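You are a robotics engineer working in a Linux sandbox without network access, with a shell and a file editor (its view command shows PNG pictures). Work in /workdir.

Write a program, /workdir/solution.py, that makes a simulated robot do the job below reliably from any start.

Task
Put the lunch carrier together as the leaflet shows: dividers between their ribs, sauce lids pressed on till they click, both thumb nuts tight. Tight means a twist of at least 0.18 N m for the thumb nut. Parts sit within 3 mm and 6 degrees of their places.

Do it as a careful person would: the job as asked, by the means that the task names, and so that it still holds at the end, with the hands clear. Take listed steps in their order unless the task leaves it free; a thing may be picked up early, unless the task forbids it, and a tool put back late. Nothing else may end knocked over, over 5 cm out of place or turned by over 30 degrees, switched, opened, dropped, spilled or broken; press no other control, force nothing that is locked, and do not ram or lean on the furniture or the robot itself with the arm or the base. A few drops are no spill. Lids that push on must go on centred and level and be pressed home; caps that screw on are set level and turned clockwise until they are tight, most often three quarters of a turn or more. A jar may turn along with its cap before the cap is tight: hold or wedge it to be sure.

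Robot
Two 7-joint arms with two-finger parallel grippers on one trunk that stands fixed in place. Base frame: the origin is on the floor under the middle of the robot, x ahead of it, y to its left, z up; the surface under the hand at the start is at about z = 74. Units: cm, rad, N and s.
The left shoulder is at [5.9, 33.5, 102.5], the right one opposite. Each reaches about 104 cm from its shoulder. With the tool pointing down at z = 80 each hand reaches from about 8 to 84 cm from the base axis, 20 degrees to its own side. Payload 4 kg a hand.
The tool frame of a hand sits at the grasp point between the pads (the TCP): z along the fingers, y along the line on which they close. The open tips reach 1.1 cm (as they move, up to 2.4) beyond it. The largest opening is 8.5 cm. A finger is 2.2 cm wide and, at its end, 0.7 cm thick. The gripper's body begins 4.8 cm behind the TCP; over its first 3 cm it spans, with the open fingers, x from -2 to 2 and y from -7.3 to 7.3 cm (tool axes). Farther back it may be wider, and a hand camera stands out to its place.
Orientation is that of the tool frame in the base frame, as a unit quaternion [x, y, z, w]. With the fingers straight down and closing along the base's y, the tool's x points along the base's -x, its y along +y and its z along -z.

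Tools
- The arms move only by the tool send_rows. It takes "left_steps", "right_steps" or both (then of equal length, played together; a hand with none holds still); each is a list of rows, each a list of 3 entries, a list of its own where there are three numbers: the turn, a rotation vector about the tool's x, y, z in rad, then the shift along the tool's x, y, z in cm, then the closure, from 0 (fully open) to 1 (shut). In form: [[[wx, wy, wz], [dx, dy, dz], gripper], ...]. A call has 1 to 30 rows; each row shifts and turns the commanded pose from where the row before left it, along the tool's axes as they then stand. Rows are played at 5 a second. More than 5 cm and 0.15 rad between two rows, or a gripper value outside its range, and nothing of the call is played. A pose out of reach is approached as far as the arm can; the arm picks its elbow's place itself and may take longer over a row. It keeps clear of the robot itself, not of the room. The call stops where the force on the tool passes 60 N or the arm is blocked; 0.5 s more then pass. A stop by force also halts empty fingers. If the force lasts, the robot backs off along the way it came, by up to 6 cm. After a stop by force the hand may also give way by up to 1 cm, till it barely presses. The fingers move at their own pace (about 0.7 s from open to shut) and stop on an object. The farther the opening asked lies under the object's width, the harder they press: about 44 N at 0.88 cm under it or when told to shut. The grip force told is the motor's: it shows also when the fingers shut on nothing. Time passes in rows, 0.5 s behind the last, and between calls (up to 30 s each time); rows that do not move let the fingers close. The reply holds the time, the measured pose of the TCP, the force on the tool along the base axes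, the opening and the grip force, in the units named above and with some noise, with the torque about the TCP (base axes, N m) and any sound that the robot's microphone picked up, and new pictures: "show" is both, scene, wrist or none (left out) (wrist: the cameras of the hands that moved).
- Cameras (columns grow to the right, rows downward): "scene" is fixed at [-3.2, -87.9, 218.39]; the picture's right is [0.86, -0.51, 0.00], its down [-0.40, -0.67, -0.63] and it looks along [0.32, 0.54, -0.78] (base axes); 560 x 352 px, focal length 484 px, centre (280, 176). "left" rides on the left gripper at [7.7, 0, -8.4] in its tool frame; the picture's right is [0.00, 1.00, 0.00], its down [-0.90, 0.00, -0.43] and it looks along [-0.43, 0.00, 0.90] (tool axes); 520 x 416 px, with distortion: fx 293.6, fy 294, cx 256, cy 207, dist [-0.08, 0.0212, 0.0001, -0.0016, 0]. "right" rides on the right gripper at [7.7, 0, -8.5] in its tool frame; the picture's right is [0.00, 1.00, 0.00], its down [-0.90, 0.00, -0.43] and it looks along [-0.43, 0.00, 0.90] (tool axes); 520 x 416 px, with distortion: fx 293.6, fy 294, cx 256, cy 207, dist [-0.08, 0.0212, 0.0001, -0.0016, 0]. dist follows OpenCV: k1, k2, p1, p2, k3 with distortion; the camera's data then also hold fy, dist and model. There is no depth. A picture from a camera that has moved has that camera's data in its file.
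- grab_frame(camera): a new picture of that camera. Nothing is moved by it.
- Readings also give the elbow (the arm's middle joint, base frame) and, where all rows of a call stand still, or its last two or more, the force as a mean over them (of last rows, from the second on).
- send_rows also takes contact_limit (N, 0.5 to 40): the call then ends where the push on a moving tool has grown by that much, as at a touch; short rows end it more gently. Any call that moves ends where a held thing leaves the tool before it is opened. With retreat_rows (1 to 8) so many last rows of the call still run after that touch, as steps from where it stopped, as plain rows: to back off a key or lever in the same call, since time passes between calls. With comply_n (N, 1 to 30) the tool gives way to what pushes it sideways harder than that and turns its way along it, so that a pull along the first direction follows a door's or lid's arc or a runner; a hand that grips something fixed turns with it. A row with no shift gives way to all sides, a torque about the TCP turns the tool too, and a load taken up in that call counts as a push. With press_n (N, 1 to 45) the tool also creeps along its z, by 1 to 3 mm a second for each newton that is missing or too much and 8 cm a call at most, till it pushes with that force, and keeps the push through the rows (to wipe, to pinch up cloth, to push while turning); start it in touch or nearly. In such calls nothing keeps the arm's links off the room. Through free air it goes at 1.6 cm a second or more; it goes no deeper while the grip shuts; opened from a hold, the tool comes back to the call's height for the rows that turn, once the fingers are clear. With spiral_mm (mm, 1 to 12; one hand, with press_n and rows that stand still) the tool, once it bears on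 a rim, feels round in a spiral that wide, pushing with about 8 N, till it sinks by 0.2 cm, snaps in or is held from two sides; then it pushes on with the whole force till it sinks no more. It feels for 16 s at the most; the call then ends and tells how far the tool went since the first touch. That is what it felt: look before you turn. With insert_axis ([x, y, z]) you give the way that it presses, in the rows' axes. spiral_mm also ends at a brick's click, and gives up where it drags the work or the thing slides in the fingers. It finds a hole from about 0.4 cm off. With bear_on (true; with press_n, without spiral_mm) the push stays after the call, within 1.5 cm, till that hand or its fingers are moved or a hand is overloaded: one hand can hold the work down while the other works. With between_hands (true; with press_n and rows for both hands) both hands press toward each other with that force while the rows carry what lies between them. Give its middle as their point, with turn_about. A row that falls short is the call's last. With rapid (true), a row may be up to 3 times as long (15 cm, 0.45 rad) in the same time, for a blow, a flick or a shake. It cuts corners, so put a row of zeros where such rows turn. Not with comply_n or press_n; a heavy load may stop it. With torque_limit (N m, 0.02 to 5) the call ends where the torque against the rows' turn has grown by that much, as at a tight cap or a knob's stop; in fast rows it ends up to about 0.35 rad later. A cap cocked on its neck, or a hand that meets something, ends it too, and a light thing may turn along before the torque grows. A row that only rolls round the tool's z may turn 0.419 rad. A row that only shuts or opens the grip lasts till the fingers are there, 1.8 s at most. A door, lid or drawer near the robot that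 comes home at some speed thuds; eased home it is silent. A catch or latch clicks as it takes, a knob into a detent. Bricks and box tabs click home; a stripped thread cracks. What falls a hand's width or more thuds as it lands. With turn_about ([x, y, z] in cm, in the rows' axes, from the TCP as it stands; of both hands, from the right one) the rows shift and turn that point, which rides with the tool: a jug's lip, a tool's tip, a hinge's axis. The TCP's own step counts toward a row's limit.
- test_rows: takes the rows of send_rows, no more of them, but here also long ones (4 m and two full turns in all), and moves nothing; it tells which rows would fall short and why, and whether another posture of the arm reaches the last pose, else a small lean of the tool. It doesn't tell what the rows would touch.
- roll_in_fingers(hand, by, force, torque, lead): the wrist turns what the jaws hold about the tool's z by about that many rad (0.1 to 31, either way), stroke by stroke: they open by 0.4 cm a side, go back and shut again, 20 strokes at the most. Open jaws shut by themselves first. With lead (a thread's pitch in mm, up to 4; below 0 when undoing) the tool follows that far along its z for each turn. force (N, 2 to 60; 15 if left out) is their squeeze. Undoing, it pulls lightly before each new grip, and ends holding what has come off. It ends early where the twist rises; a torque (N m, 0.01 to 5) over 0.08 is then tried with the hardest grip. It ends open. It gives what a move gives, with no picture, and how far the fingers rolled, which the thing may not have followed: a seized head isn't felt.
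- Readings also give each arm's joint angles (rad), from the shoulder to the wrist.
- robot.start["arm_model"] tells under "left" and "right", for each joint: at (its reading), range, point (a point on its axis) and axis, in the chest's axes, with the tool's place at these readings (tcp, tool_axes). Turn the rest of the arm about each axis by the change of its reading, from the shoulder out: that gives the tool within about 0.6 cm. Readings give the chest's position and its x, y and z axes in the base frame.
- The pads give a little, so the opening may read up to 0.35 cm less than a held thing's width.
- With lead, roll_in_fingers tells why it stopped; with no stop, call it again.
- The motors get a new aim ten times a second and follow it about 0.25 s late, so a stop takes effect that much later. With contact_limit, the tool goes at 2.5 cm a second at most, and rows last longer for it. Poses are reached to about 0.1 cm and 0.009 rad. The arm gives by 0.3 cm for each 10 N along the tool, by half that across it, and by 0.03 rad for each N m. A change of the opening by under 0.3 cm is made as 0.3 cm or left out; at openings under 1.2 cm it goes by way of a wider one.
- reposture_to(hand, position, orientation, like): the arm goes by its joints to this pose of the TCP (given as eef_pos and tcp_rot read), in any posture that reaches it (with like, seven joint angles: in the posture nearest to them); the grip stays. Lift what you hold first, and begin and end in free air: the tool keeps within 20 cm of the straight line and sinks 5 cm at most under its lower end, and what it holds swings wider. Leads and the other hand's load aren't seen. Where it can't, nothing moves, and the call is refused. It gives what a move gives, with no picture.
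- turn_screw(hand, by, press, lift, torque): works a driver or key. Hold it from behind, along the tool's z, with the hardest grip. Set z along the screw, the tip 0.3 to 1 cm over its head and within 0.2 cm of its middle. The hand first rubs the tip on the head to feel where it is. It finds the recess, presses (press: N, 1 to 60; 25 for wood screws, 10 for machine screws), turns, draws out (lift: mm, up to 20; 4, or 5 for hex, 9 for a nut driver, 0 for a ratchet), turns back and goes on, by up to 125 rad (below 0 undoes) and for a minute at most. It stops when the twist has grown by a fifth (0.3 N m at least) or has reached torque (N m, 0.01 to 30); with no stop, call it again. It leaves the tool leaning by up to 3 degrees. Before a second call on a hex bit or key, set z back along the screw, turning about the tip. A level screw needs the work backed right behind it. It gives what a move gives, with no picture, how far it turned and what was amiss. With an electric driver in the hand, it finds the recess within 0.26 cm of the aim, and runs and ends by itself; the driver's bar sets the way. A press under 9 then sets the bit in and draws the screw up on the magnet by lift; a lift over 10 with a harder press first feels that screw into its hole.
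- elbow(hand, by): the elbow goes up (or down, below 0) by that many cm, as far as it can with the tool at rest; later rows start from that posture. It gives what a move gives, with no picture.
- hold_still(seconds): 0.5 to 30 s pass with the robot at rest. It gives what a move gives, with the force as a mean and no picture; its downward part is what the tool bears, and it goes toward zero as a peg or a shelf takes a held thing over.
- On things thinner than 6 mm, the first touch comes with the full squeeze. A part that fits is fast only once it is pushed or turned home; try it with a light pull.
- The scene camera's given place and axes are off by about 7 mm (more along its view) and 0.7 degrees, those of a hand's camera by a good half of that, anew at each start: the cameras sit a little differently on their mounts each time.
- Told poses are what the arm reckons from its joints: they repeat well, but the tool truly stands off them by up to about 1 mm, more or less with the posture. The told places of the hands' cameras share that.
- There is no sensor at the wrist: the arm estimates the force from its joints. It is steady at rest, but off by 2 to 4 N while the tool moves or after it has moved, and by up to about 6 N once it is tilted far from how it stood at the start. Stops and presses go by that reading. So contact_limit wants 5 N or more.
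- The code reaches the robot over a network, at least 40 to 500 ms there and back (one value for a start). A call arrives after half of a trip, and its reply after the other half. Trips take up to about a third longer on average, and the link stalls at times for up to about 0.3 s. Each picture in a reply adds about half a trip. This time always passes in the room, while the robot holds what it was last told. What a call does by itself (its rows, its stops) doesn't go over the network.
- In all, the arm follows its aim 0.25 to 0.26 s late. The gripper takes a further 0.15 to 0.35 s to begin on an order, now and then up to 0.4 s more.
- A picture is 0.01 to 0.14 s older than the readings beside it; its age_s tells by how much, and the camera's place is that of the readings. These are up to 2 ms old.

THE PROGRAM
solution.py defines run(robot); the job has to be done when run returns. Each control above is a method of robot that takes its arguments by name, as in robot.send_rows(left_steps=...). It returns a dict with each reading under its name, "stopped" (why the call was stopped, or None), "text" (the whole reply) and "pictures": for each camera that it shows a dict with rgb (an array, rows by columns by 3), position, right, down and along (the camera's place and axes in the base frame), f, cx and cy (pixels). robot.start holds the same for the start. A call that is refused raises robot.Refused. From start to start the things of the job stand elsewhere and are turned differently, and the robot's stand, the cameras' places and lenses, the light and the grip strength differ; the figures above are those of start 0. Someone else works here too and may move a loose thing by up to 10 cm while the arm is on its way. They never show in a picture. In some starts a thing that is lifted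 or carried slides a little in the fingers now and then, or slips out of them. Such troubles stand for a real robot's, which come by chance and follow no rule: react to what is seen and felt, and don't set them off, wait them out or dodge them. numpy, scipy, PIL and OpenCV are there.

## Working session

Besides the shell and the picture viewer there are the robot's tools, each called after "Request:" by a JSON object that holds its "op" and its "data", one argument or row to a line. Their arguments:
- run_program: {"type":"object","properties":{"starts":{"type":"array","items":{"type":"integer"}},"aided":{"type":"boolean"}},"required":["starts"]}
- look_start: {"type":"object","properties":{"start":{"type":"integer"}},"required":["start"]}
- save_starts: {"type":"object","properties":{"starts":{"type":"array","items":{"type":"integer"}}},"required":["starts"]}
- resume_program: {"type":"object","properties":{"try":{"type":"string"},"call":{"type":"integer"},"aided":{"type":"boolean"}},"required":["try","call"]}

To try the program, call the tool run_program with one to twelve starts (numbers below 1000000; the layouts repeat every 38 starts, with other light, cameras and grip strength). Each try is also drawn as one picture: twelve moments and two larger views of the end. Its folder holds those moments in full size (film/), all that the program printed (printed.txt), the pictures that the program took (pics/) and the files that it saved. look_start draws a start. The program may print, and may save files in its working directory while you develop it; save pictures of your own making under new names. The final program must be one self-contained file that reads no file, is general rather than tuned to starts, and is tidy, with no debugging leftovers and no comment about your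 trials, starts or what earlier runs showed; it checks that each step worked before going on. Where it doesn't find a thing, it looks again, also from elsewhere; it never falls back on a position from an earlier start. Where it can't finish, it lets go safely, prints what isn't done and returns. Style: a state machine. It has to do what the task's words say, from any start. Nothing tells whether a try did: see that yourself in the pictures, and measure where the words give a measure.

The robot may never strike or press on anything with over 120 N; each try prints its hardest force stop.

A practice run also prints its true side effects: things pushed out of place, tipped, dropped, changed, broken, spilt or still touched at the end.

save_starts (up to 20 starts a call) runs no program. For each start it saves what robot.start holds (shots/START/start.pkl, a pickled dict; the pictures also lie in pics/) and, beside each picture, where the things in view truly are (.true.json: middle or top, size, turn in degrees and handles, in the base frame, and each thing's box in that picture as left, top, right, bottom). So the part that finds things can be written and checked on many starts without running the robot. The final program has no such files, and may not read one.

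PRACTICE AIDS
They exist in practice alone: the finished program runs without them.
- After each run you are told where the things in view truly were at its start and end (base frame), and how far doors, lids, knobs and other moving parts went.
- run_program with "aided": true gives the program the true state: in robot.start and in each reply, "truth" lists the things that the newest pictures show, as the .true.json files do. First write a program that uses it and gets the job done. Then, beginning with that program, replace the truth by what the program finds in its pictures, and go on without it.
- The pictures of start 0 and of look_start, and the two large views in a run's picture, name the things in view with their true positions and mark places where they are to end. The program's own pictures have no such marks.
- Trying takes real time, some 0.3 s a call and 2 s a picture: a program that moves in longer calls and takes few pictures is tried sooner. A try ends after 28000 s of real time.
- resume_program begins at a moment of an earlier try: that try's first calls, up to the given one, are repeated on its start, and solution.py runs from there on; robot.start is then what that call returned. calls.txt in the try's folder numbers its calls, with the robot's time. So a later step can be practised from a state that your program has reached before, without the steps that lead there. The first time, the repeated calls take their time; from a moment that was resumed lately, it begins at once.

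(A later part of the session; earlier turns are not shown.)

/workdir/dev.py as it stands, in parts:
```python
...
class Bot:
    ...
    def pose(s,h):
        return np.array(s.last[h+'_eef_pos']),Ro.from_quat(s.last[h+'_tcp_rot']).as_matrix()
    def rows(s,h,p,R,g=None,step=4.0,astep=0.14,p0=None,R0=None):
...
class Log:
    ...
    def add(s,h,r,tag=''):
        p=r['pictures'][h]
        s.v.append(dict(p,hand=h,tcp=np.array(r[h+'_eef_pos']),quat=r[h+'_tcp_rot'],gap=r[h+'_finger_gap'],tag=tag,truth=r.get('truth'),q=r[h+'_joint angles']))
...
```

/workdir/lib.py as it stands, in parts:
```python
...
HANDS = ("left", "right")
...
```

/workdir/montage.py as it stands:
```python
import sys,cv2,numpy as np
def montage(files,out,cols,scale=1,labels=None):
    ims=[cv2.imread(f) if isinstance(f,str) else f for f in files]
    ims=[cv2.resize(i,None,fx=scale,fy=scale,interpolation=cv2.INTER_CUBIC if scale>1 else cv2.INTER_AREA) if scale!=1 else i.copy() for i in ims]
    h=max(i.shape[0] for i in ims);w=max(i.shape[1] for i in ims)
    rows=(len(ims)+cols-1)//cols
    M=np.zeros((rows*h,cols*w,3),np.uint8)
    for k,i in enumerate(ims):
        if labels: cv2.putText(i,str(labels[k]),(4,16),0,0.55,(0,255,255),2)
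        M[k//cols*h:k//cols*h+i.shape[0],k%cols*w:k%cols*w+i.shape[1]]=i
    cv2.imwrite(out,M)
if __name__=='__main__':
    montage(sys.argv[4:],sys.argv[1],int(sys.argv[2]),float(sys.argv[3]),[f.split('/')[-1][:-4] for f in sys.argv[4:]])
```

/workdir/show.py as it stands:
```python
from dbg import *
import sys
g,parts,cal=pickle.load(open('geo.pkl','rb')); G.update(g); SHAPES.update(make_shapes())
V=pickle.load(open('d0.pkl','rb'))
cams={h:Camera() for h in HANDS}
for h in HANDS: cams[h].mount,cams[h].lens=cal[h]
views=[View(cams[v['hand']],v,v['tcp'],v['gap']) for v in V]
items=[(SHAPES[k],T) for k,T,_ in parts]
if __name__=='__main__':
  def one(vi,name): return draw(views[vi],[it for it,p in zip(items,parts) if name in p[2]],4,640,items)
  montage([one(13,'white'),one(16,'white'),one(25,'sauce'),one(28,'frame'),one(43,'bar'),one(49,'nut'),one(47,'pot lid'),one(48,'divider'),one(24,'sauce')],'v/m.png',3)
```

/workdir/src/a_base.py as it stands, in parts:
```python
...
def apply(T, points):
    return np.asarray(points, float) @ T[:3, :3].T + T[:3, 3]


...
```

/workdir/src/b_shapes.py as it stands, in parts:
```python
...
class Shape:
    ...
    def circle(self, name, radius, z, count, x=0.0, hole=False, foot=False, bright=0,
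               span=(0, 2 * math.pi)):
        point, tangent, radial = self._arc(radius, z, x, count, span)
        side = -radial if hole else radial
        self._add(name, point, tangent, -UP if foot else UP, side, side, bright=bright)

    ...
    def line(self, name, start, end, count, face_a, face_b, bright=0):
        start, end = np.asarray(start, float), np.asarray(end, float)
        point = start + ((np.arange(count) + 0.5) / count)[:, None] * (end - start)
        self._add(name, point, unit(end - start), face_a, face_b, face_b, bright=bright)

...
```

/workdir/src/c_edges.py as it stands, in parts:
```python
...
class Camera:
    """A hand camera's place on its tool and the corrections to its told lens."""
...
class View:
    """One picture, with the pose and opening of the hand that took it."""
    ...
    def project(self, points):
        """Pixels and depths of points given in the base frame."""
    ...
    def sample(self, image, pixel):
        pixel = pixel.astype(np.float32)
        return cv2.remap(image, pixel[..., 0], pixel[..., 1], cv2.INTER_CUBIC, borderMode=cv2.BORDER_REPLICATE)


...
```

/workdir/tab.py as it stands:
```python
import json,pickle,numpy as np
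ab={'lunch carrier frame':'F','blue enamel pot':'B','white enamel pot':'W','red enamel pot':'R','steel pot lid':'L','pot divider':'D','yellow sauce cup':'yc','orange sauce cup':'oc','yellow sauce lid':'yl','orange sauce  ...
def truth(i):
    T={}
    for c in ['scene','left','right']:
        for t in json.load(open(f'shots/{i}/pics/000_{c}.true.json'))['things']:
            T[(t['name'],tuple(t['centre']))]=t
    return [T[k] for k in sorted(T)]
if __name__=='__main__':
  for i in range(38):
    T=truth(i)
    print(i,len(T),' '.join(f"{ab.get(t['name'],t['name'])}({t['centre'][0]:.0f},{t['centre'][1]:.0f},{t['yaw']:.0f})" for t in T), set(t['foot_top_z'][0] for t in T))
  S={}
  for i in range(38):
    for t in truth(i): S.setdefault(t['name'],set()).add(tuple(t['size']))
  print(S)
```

```bash
cd /workdir && python tab.py | tail -1; python - <<'E'
import pickle,numpy as np
V=pickle.load(open('d0.pkl','rb'))
for i,v in enumerate(V): print(i,v['hand'][0],v['tag'],v['tcp'],np.round(v['along'],2),v['gap'],end=' | ')
E
```

```text
{'blue enamel pot': {(15.3, 10.7, 5.5)}, 'handle bar': {(15.6, 2.4, 4.8)}, 'lunch carrier frame': {(15.6, 11.2, 19.6)}, 'orange sauce cup': {(4.0, 4.0, 2.6)}, 'orange sauce lid': {(4.2, 4.2, 1.2)}, 'pot divider': {(9.8, 0.3, 3.4)}, 'red enamel pot': {(15.3, 10.7, 5.5)}, 'steel pot lid': {(10.8, 10.8, 1.6)}, 'thumb nut': {(2.6, 2.6, 1.6)}, 'white enamel pot': {(15.3, 10.7, 5.5)}, 'yellow sauce cup': {(4.0, 4.0, 2.6)}, 'yellow sauce lid': {(4.2, 4.2, 1.2)}}
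0 l cal [52.31 29.65 91.97] [ 0.4   0.15 -0.9 ] 8.51 | 1 l cal [55.31 27.23 91.98] [ 0.07  0.42 -0.9 ] 8.51 | 2 l cal [59.   28.44 92.  ] [-0.33  0.28 -0.9 ] 8.51 | 3 l cal [59.64 32.4  92.01] [-0.4  -0.14 -0.9 ] 8.51 | 4 l cal [56.68 34.82 91.92] [-0.07 -0.43 -0.9 ] 8.51 | 5 l cal [53.52 33.98 92.02] [ 0.27 -0.33 -0.91] 8.51 | 6 l cal [54.71 28.9  91.37] [-0.03 -0.06 -1.  ] 8.51 | 7 l cal [53.78 31.85 91.22] [-0.06  0.03 -1.  ] 8.51 | 8 l cal [55.59 33.34 91.29] [-0.01  0.06 -1.  ] 8.51 | 9 l cal [58.26 31.85 91.34] [ 0.06  0.02 -1.  ] 8.51 | 10 l white [51.32 47.85 87.92] [ 0.09  0.04 -1.  ] 8.51 | 11 l white [48.02 49.22 87.88] [-0.05  0.08 -1.  ] 8.51 | 12 l white [47.17 45.92 87.91] [-0.08 -0.04 -1.  ] 8.51 | 13 l white [50.43 44.97 87.84] [ 0.05 -0.08 -1.  ] 8.51 | 14 l white [51.93 48.75 87.64] [-0.5  -0.29 -0.81] 8.51 | 15 l white [50.73 44.32 87.67] [-0.29  0.5  -0.81] 8.51 | 16 l white [46.47 45.55 87.65] [ 0.5   0.3  -0.81] 8.51 | 17 l red [71.26 42.66 88.02] [-0.07  0.43 -0.9 ] 8.51 | 18 l red [69.4  45.89 87.91] [-0.07  0.07 -1.  ] 8.51 | 19 l red [68.03 44.21 87.69] [-0.03  0.01 -1.  ] 8.51 | 20 l red [69.32 42.52 87.92] [-0.07 -0.07 -1.  ] 8.51 | 21 l red [70.93 45.77 87.96] [ 0.   -0.43 -0.9 ] 8.51 | 22 l blue [69.44 27.89 87.94] [-0.07 -0.07 -1.  ] 8.51 | 23 l blue [69.38 31.18 87.78] [-0.07  0.07 -1.  ] 8.51 | 24 l cups [55.09 28.72 85.72] [-0.3   0.31 -0.9 ] 8.51 | 25 l cups [55.52 23.83 83.93] [-0.14  0.81 -0.57] 8.51 | 26 l cups [48.61 27.27 83.43] [ 0.81  0.3  -0.5 ] 8.51 | 27 l frame [ 58.24   7.68 101.87] [ 0.41  0.15 -0.9 ] 8.51 | 28 l frame [61.59  7.34 99.49] [ 0.04  0.43 -0.9 ] 8.51 | 29 l frame [57.81  9.01 99.57] [-0.26  0.03 -0.96] 8.51 | 30 l frame [61.95 10.77 99.43] [-0.04 -0.43 -0.9 ] 8.51 | 31 l frame [55.16  8.87 99.04] [-0.04 -0.43 -0.9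 ] 8.51 | 32 l frame [55.63  7.7  99.68] [-0.13  0.7  -0.7 ] 8.51 | 33 r cal [ 52.32 -19.68  91.92] [ 0.4  -0.15 -0.9 ] 8.51 | 34 r cal [ 55.31 -17.15  92.05] [ 0.07 -0.42 -0.9 ] 8.51 | 35 r cal [ 58.96 -18.49  91.98] [-0.32 -0.28 -0.91] 8.51 | 36 r cal [ 59.7  -22.32  91.94] [-0.41  0.15 -0.9 ] 8.51 | 37 r cal [ 56.65 -24.92  91.97] [-0.07  0.43 -0.9 ] 8.51 | 38 r cal [ 53.46 -23.96  92.01] [ 0.27  0.33 -0.9 ] 8.51 | 39 r cal [ 54.87 -18.92  91.28] [-0.03  0.05 -1.  ] 8.51 | 40 r cal [ 53.71 -21.85  91.29] [-0.06 -0.02 -1.  ] 8.51 | 41 r cal [ 55.61 -23.37  91.26] [-0.02 -0.06 -1.  ] 8.51 | 42 r cal [ 58.22 -21.77  91.27] [ 0.06 -0.02 -1.  ] 8.51 | 43 r bar [ 43.77 -11.78  85.4 ] [ 0.76 -0.13 -0.64] 8.51 | 44 r bar [ 48.62 -11.71  86.66] [-0.   -0.43 -0.9 ] 8.51 | 45 r bar [48.58 -6.95 84.89] [-0.   -0.82 -0.57] 8.51 | 46 r bar [ 46.96 -12.64  86.6 ] [-0.18 -0.   -0.98] 8.51 | 47 r lid [58.58 -8.88 84.8 ] [-0.   -0.71 -0.7 ] 8.51 | 48 r nut [ 54.1  -26.33  83.76] [ 0.01 -0.27 -0.96] 8.51 | 49 r nut [ 50.36 -23.63  82.82] [ 0.77 -0.28 -0.57] 8.51 | 
```

```bash
cd /workdir && export OMP_NUM_THREADS=1 && python - <<'E'
import pickle,numpy as np,cv2
from montage import montage
V=pickle.load(open('d0.pkl','rb'))
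ids=[13,16,18,20,24,25,28,43,48]
montage([V[i]['rgb'][:,:,::-1].copy() for i in ids],'v/m.png',3,1.0,ids)
E
```

```text
(no output)
```

View /workdir/v/m.png

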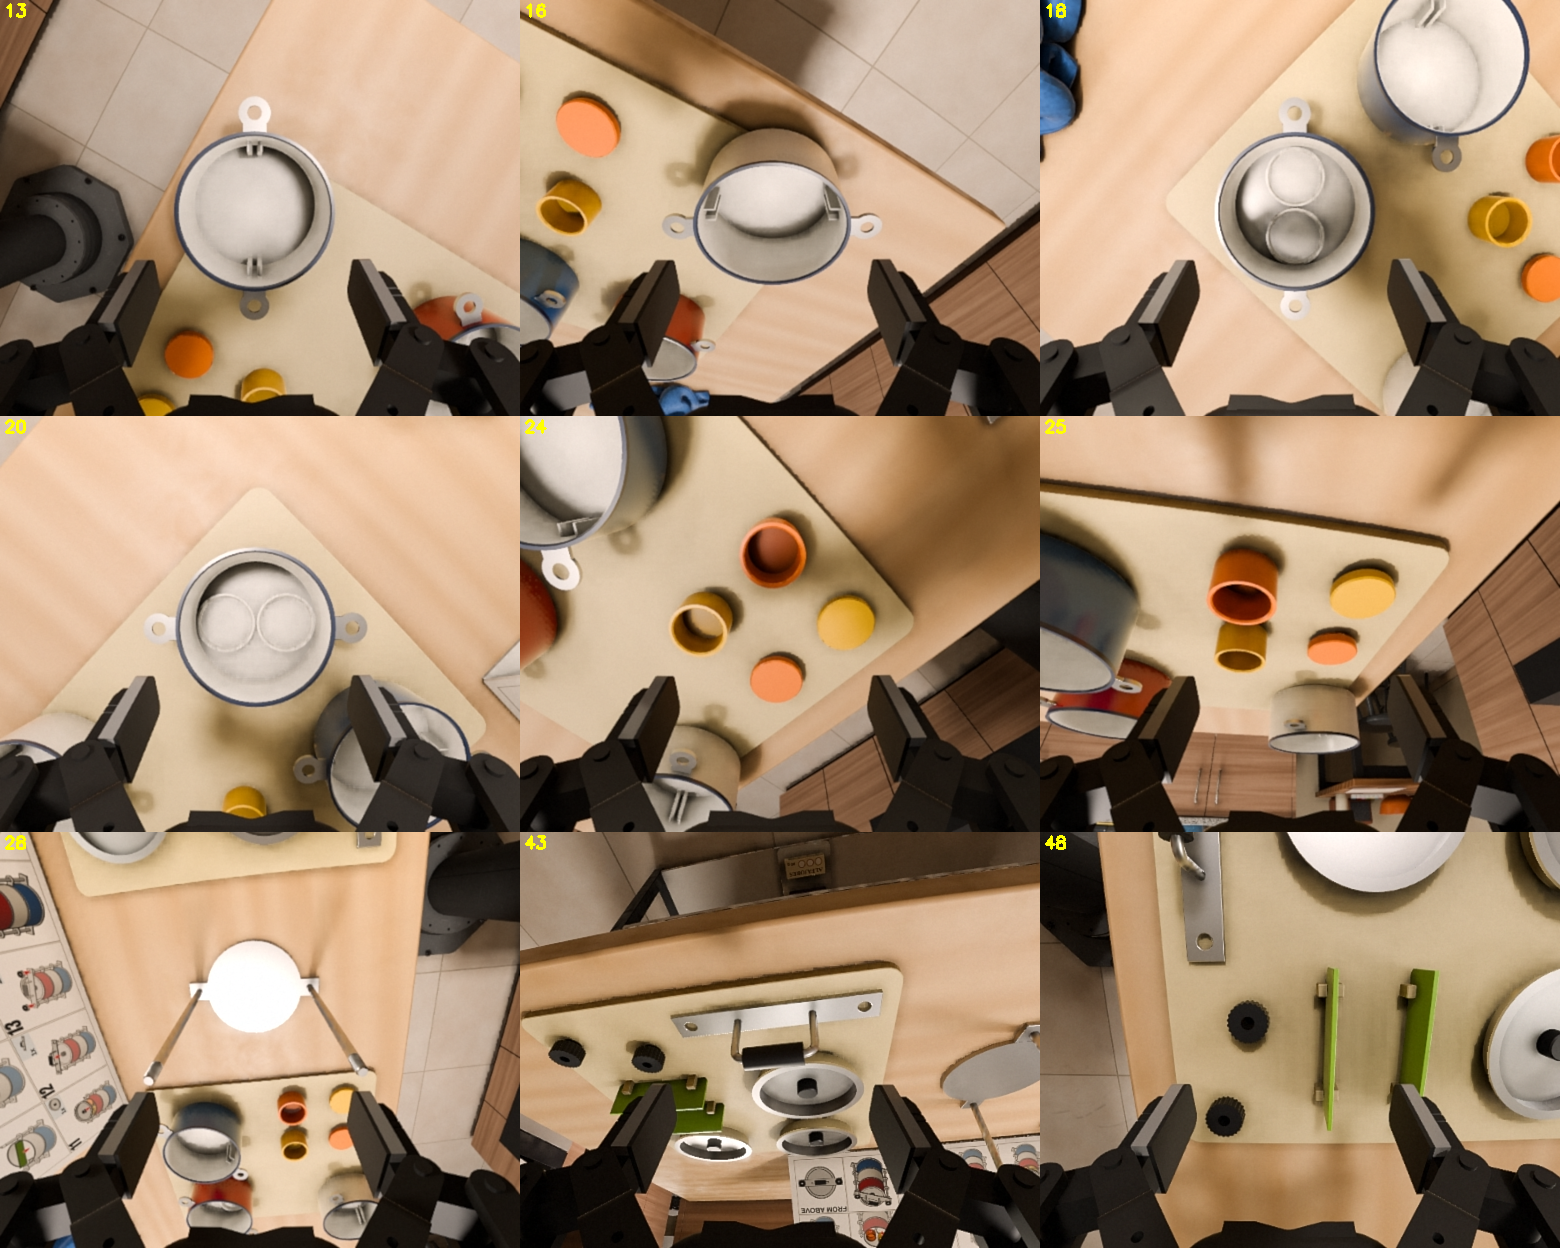

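```bash
cd /workdir && export OMP_NUM_THREADS=1 && cat > t.py <<'E'
from dbg import *
from tab import truth
ims=[];ids=[0,29,3,13,25,26,35,6,33,22]
for i in ids:
    s=pickle.load(open(f'shots/{i}/start.pkl','rb'))
    xs,ys=np.meshgrid(np.arange(105,35,-.16),np.arange(75,-55,-.16),indexing='ij')
    P=np.stack([xs,ys,74+0*xs],-1); out=np.zeros(P.shape,np.float32); best=np.full(xs.shape,1e9)
    for h in HANDS:
        v=View(Camera(),s['pictures'][h],s[h+'_eef_pos'],8.5)
        px,d=v.project(P); ok=(px>0).all(-1)&(px[...,0]<519)&(px[...,1]<415)
        im=v.sample(v.rgb,px); c=np.abs(px[...,0]-256)+500*(im.max(-1)<.2)
        m=ok&(c<best); out[m]=im[m]; best[m]=c[m]
    out=(np.clip(out,0,1)*255).astype(np.uint8)[:,:,::-1].copy()
    for x in range(40,105,10): cv2.line(out,(0,int((105-x)/.16)),(900,int((105-x)/.16)),(255,0,0),1); cv2.putText(out,str(x),(2,int((105-x)/.16)-2),0,.4,(255,255,0))
    for y in range(-50,75,10): cv2.line(out,(int((75-y)/.16),425),(int((75-y)/.16),440),(255,0,0),1); cv2.putText(out,str(y),(int((75-y)/.16),425),0,.4,(255,255,0))
    ims.append(out)
montage(ims,'v/m.png',2,.9,ids)
E
python t.py
```

```text
(no output)
```

View /workdir/v/m.png

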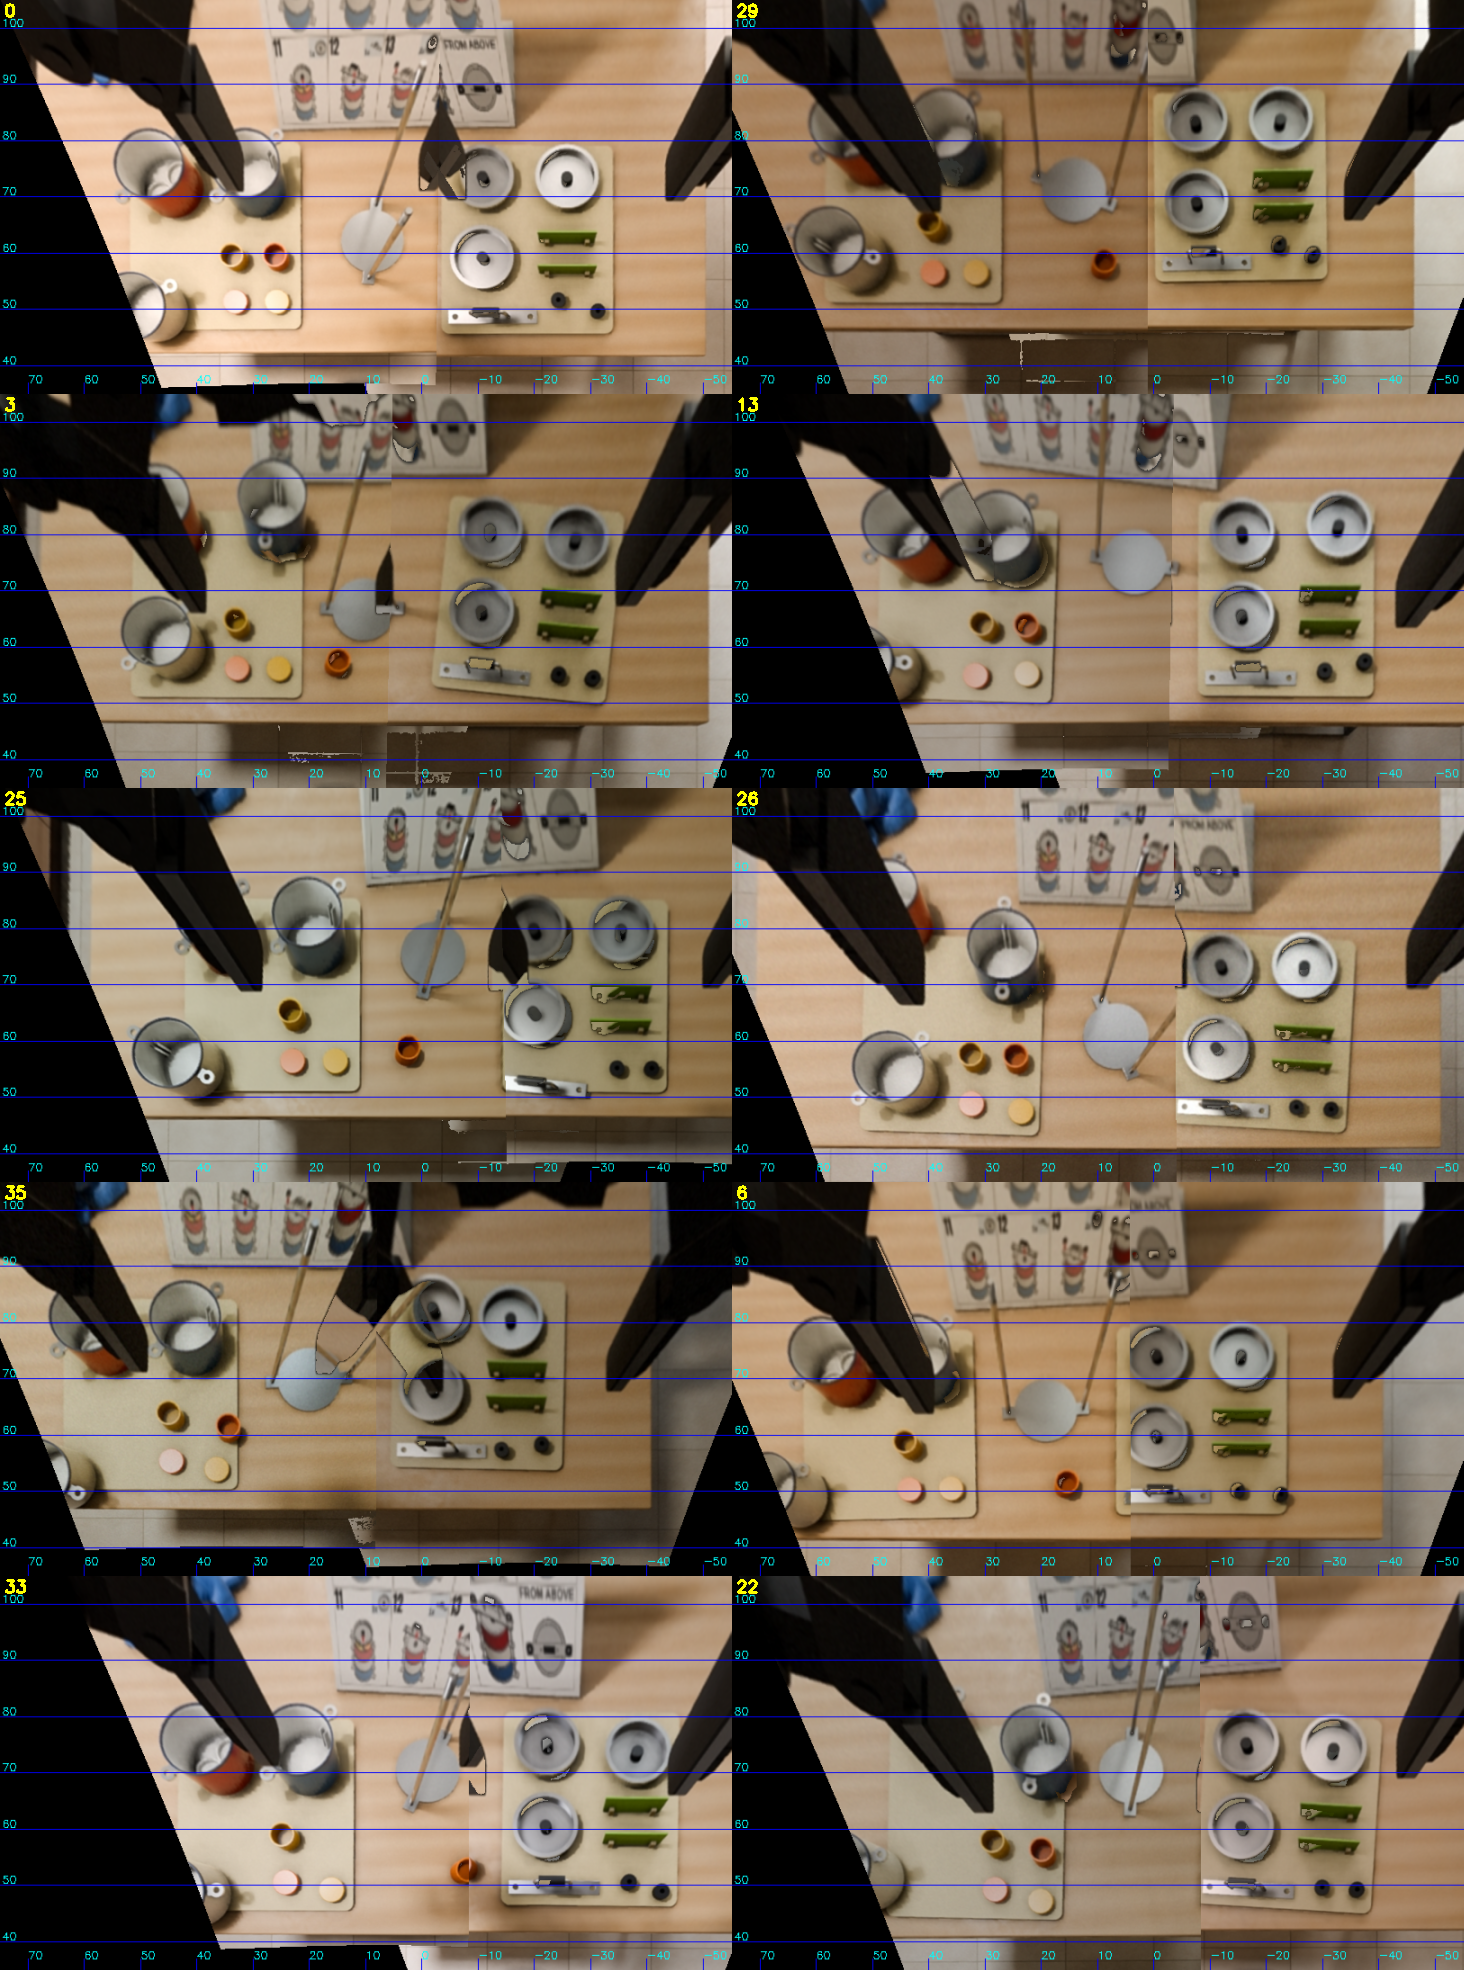

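```bash
cd /workdir && export OMP_NUM_THREADS=1 && cat > t.py <<'E'
from show import *
ims=[]
for h,ids in (('left',range(0,33)),('right',range(33,50))):
    im=np.percentile([V[i]['rgb'] for i in ids],85,axis=0).astype(np.uint8)[:,:,::-1]
    v=views[ids[0]]; k=3
    im=cv2.resize(im,None,fx=k,fy=k,interpolation=cv2.INTER_CUBIC)
    im=(255*(im/255.)**0.6).astype(np.uint8)
    def L(a,b,c):
        p=v.project(apply(v.tool,np.linspace(a,b,12)))[0]
        for q in p: cv2.circle(im,tuple((((q+.5)*k-.5)*16).astype(int)),16,c,-1,cv2.LINE_AA,4)
    for s in (-1,1):
        L((-1.1,s*4.255,-2.5),(-1.1,s*4.255,.9),(0,255,0))
        L((-.9,s*4.255,1.1),(.9,s*4.255,1.1),(0,0,255))
        L((1.1,s*4.35,1.1),(1.1,s*4.8,1.1),(255,0,0))
        L((1.1,s*5.6,.3),(1.1,s*5.6,-2.5),(0,255,255))
        L((1.0,s*.8,-4.8),(1.0,s*1.45,-4.8),(255,0,255))
    ims.append(im[240*k:,30*k:490*k])
montage(ims,'v/m.png',1)
E
python t.py
```

```text
(no output)
```

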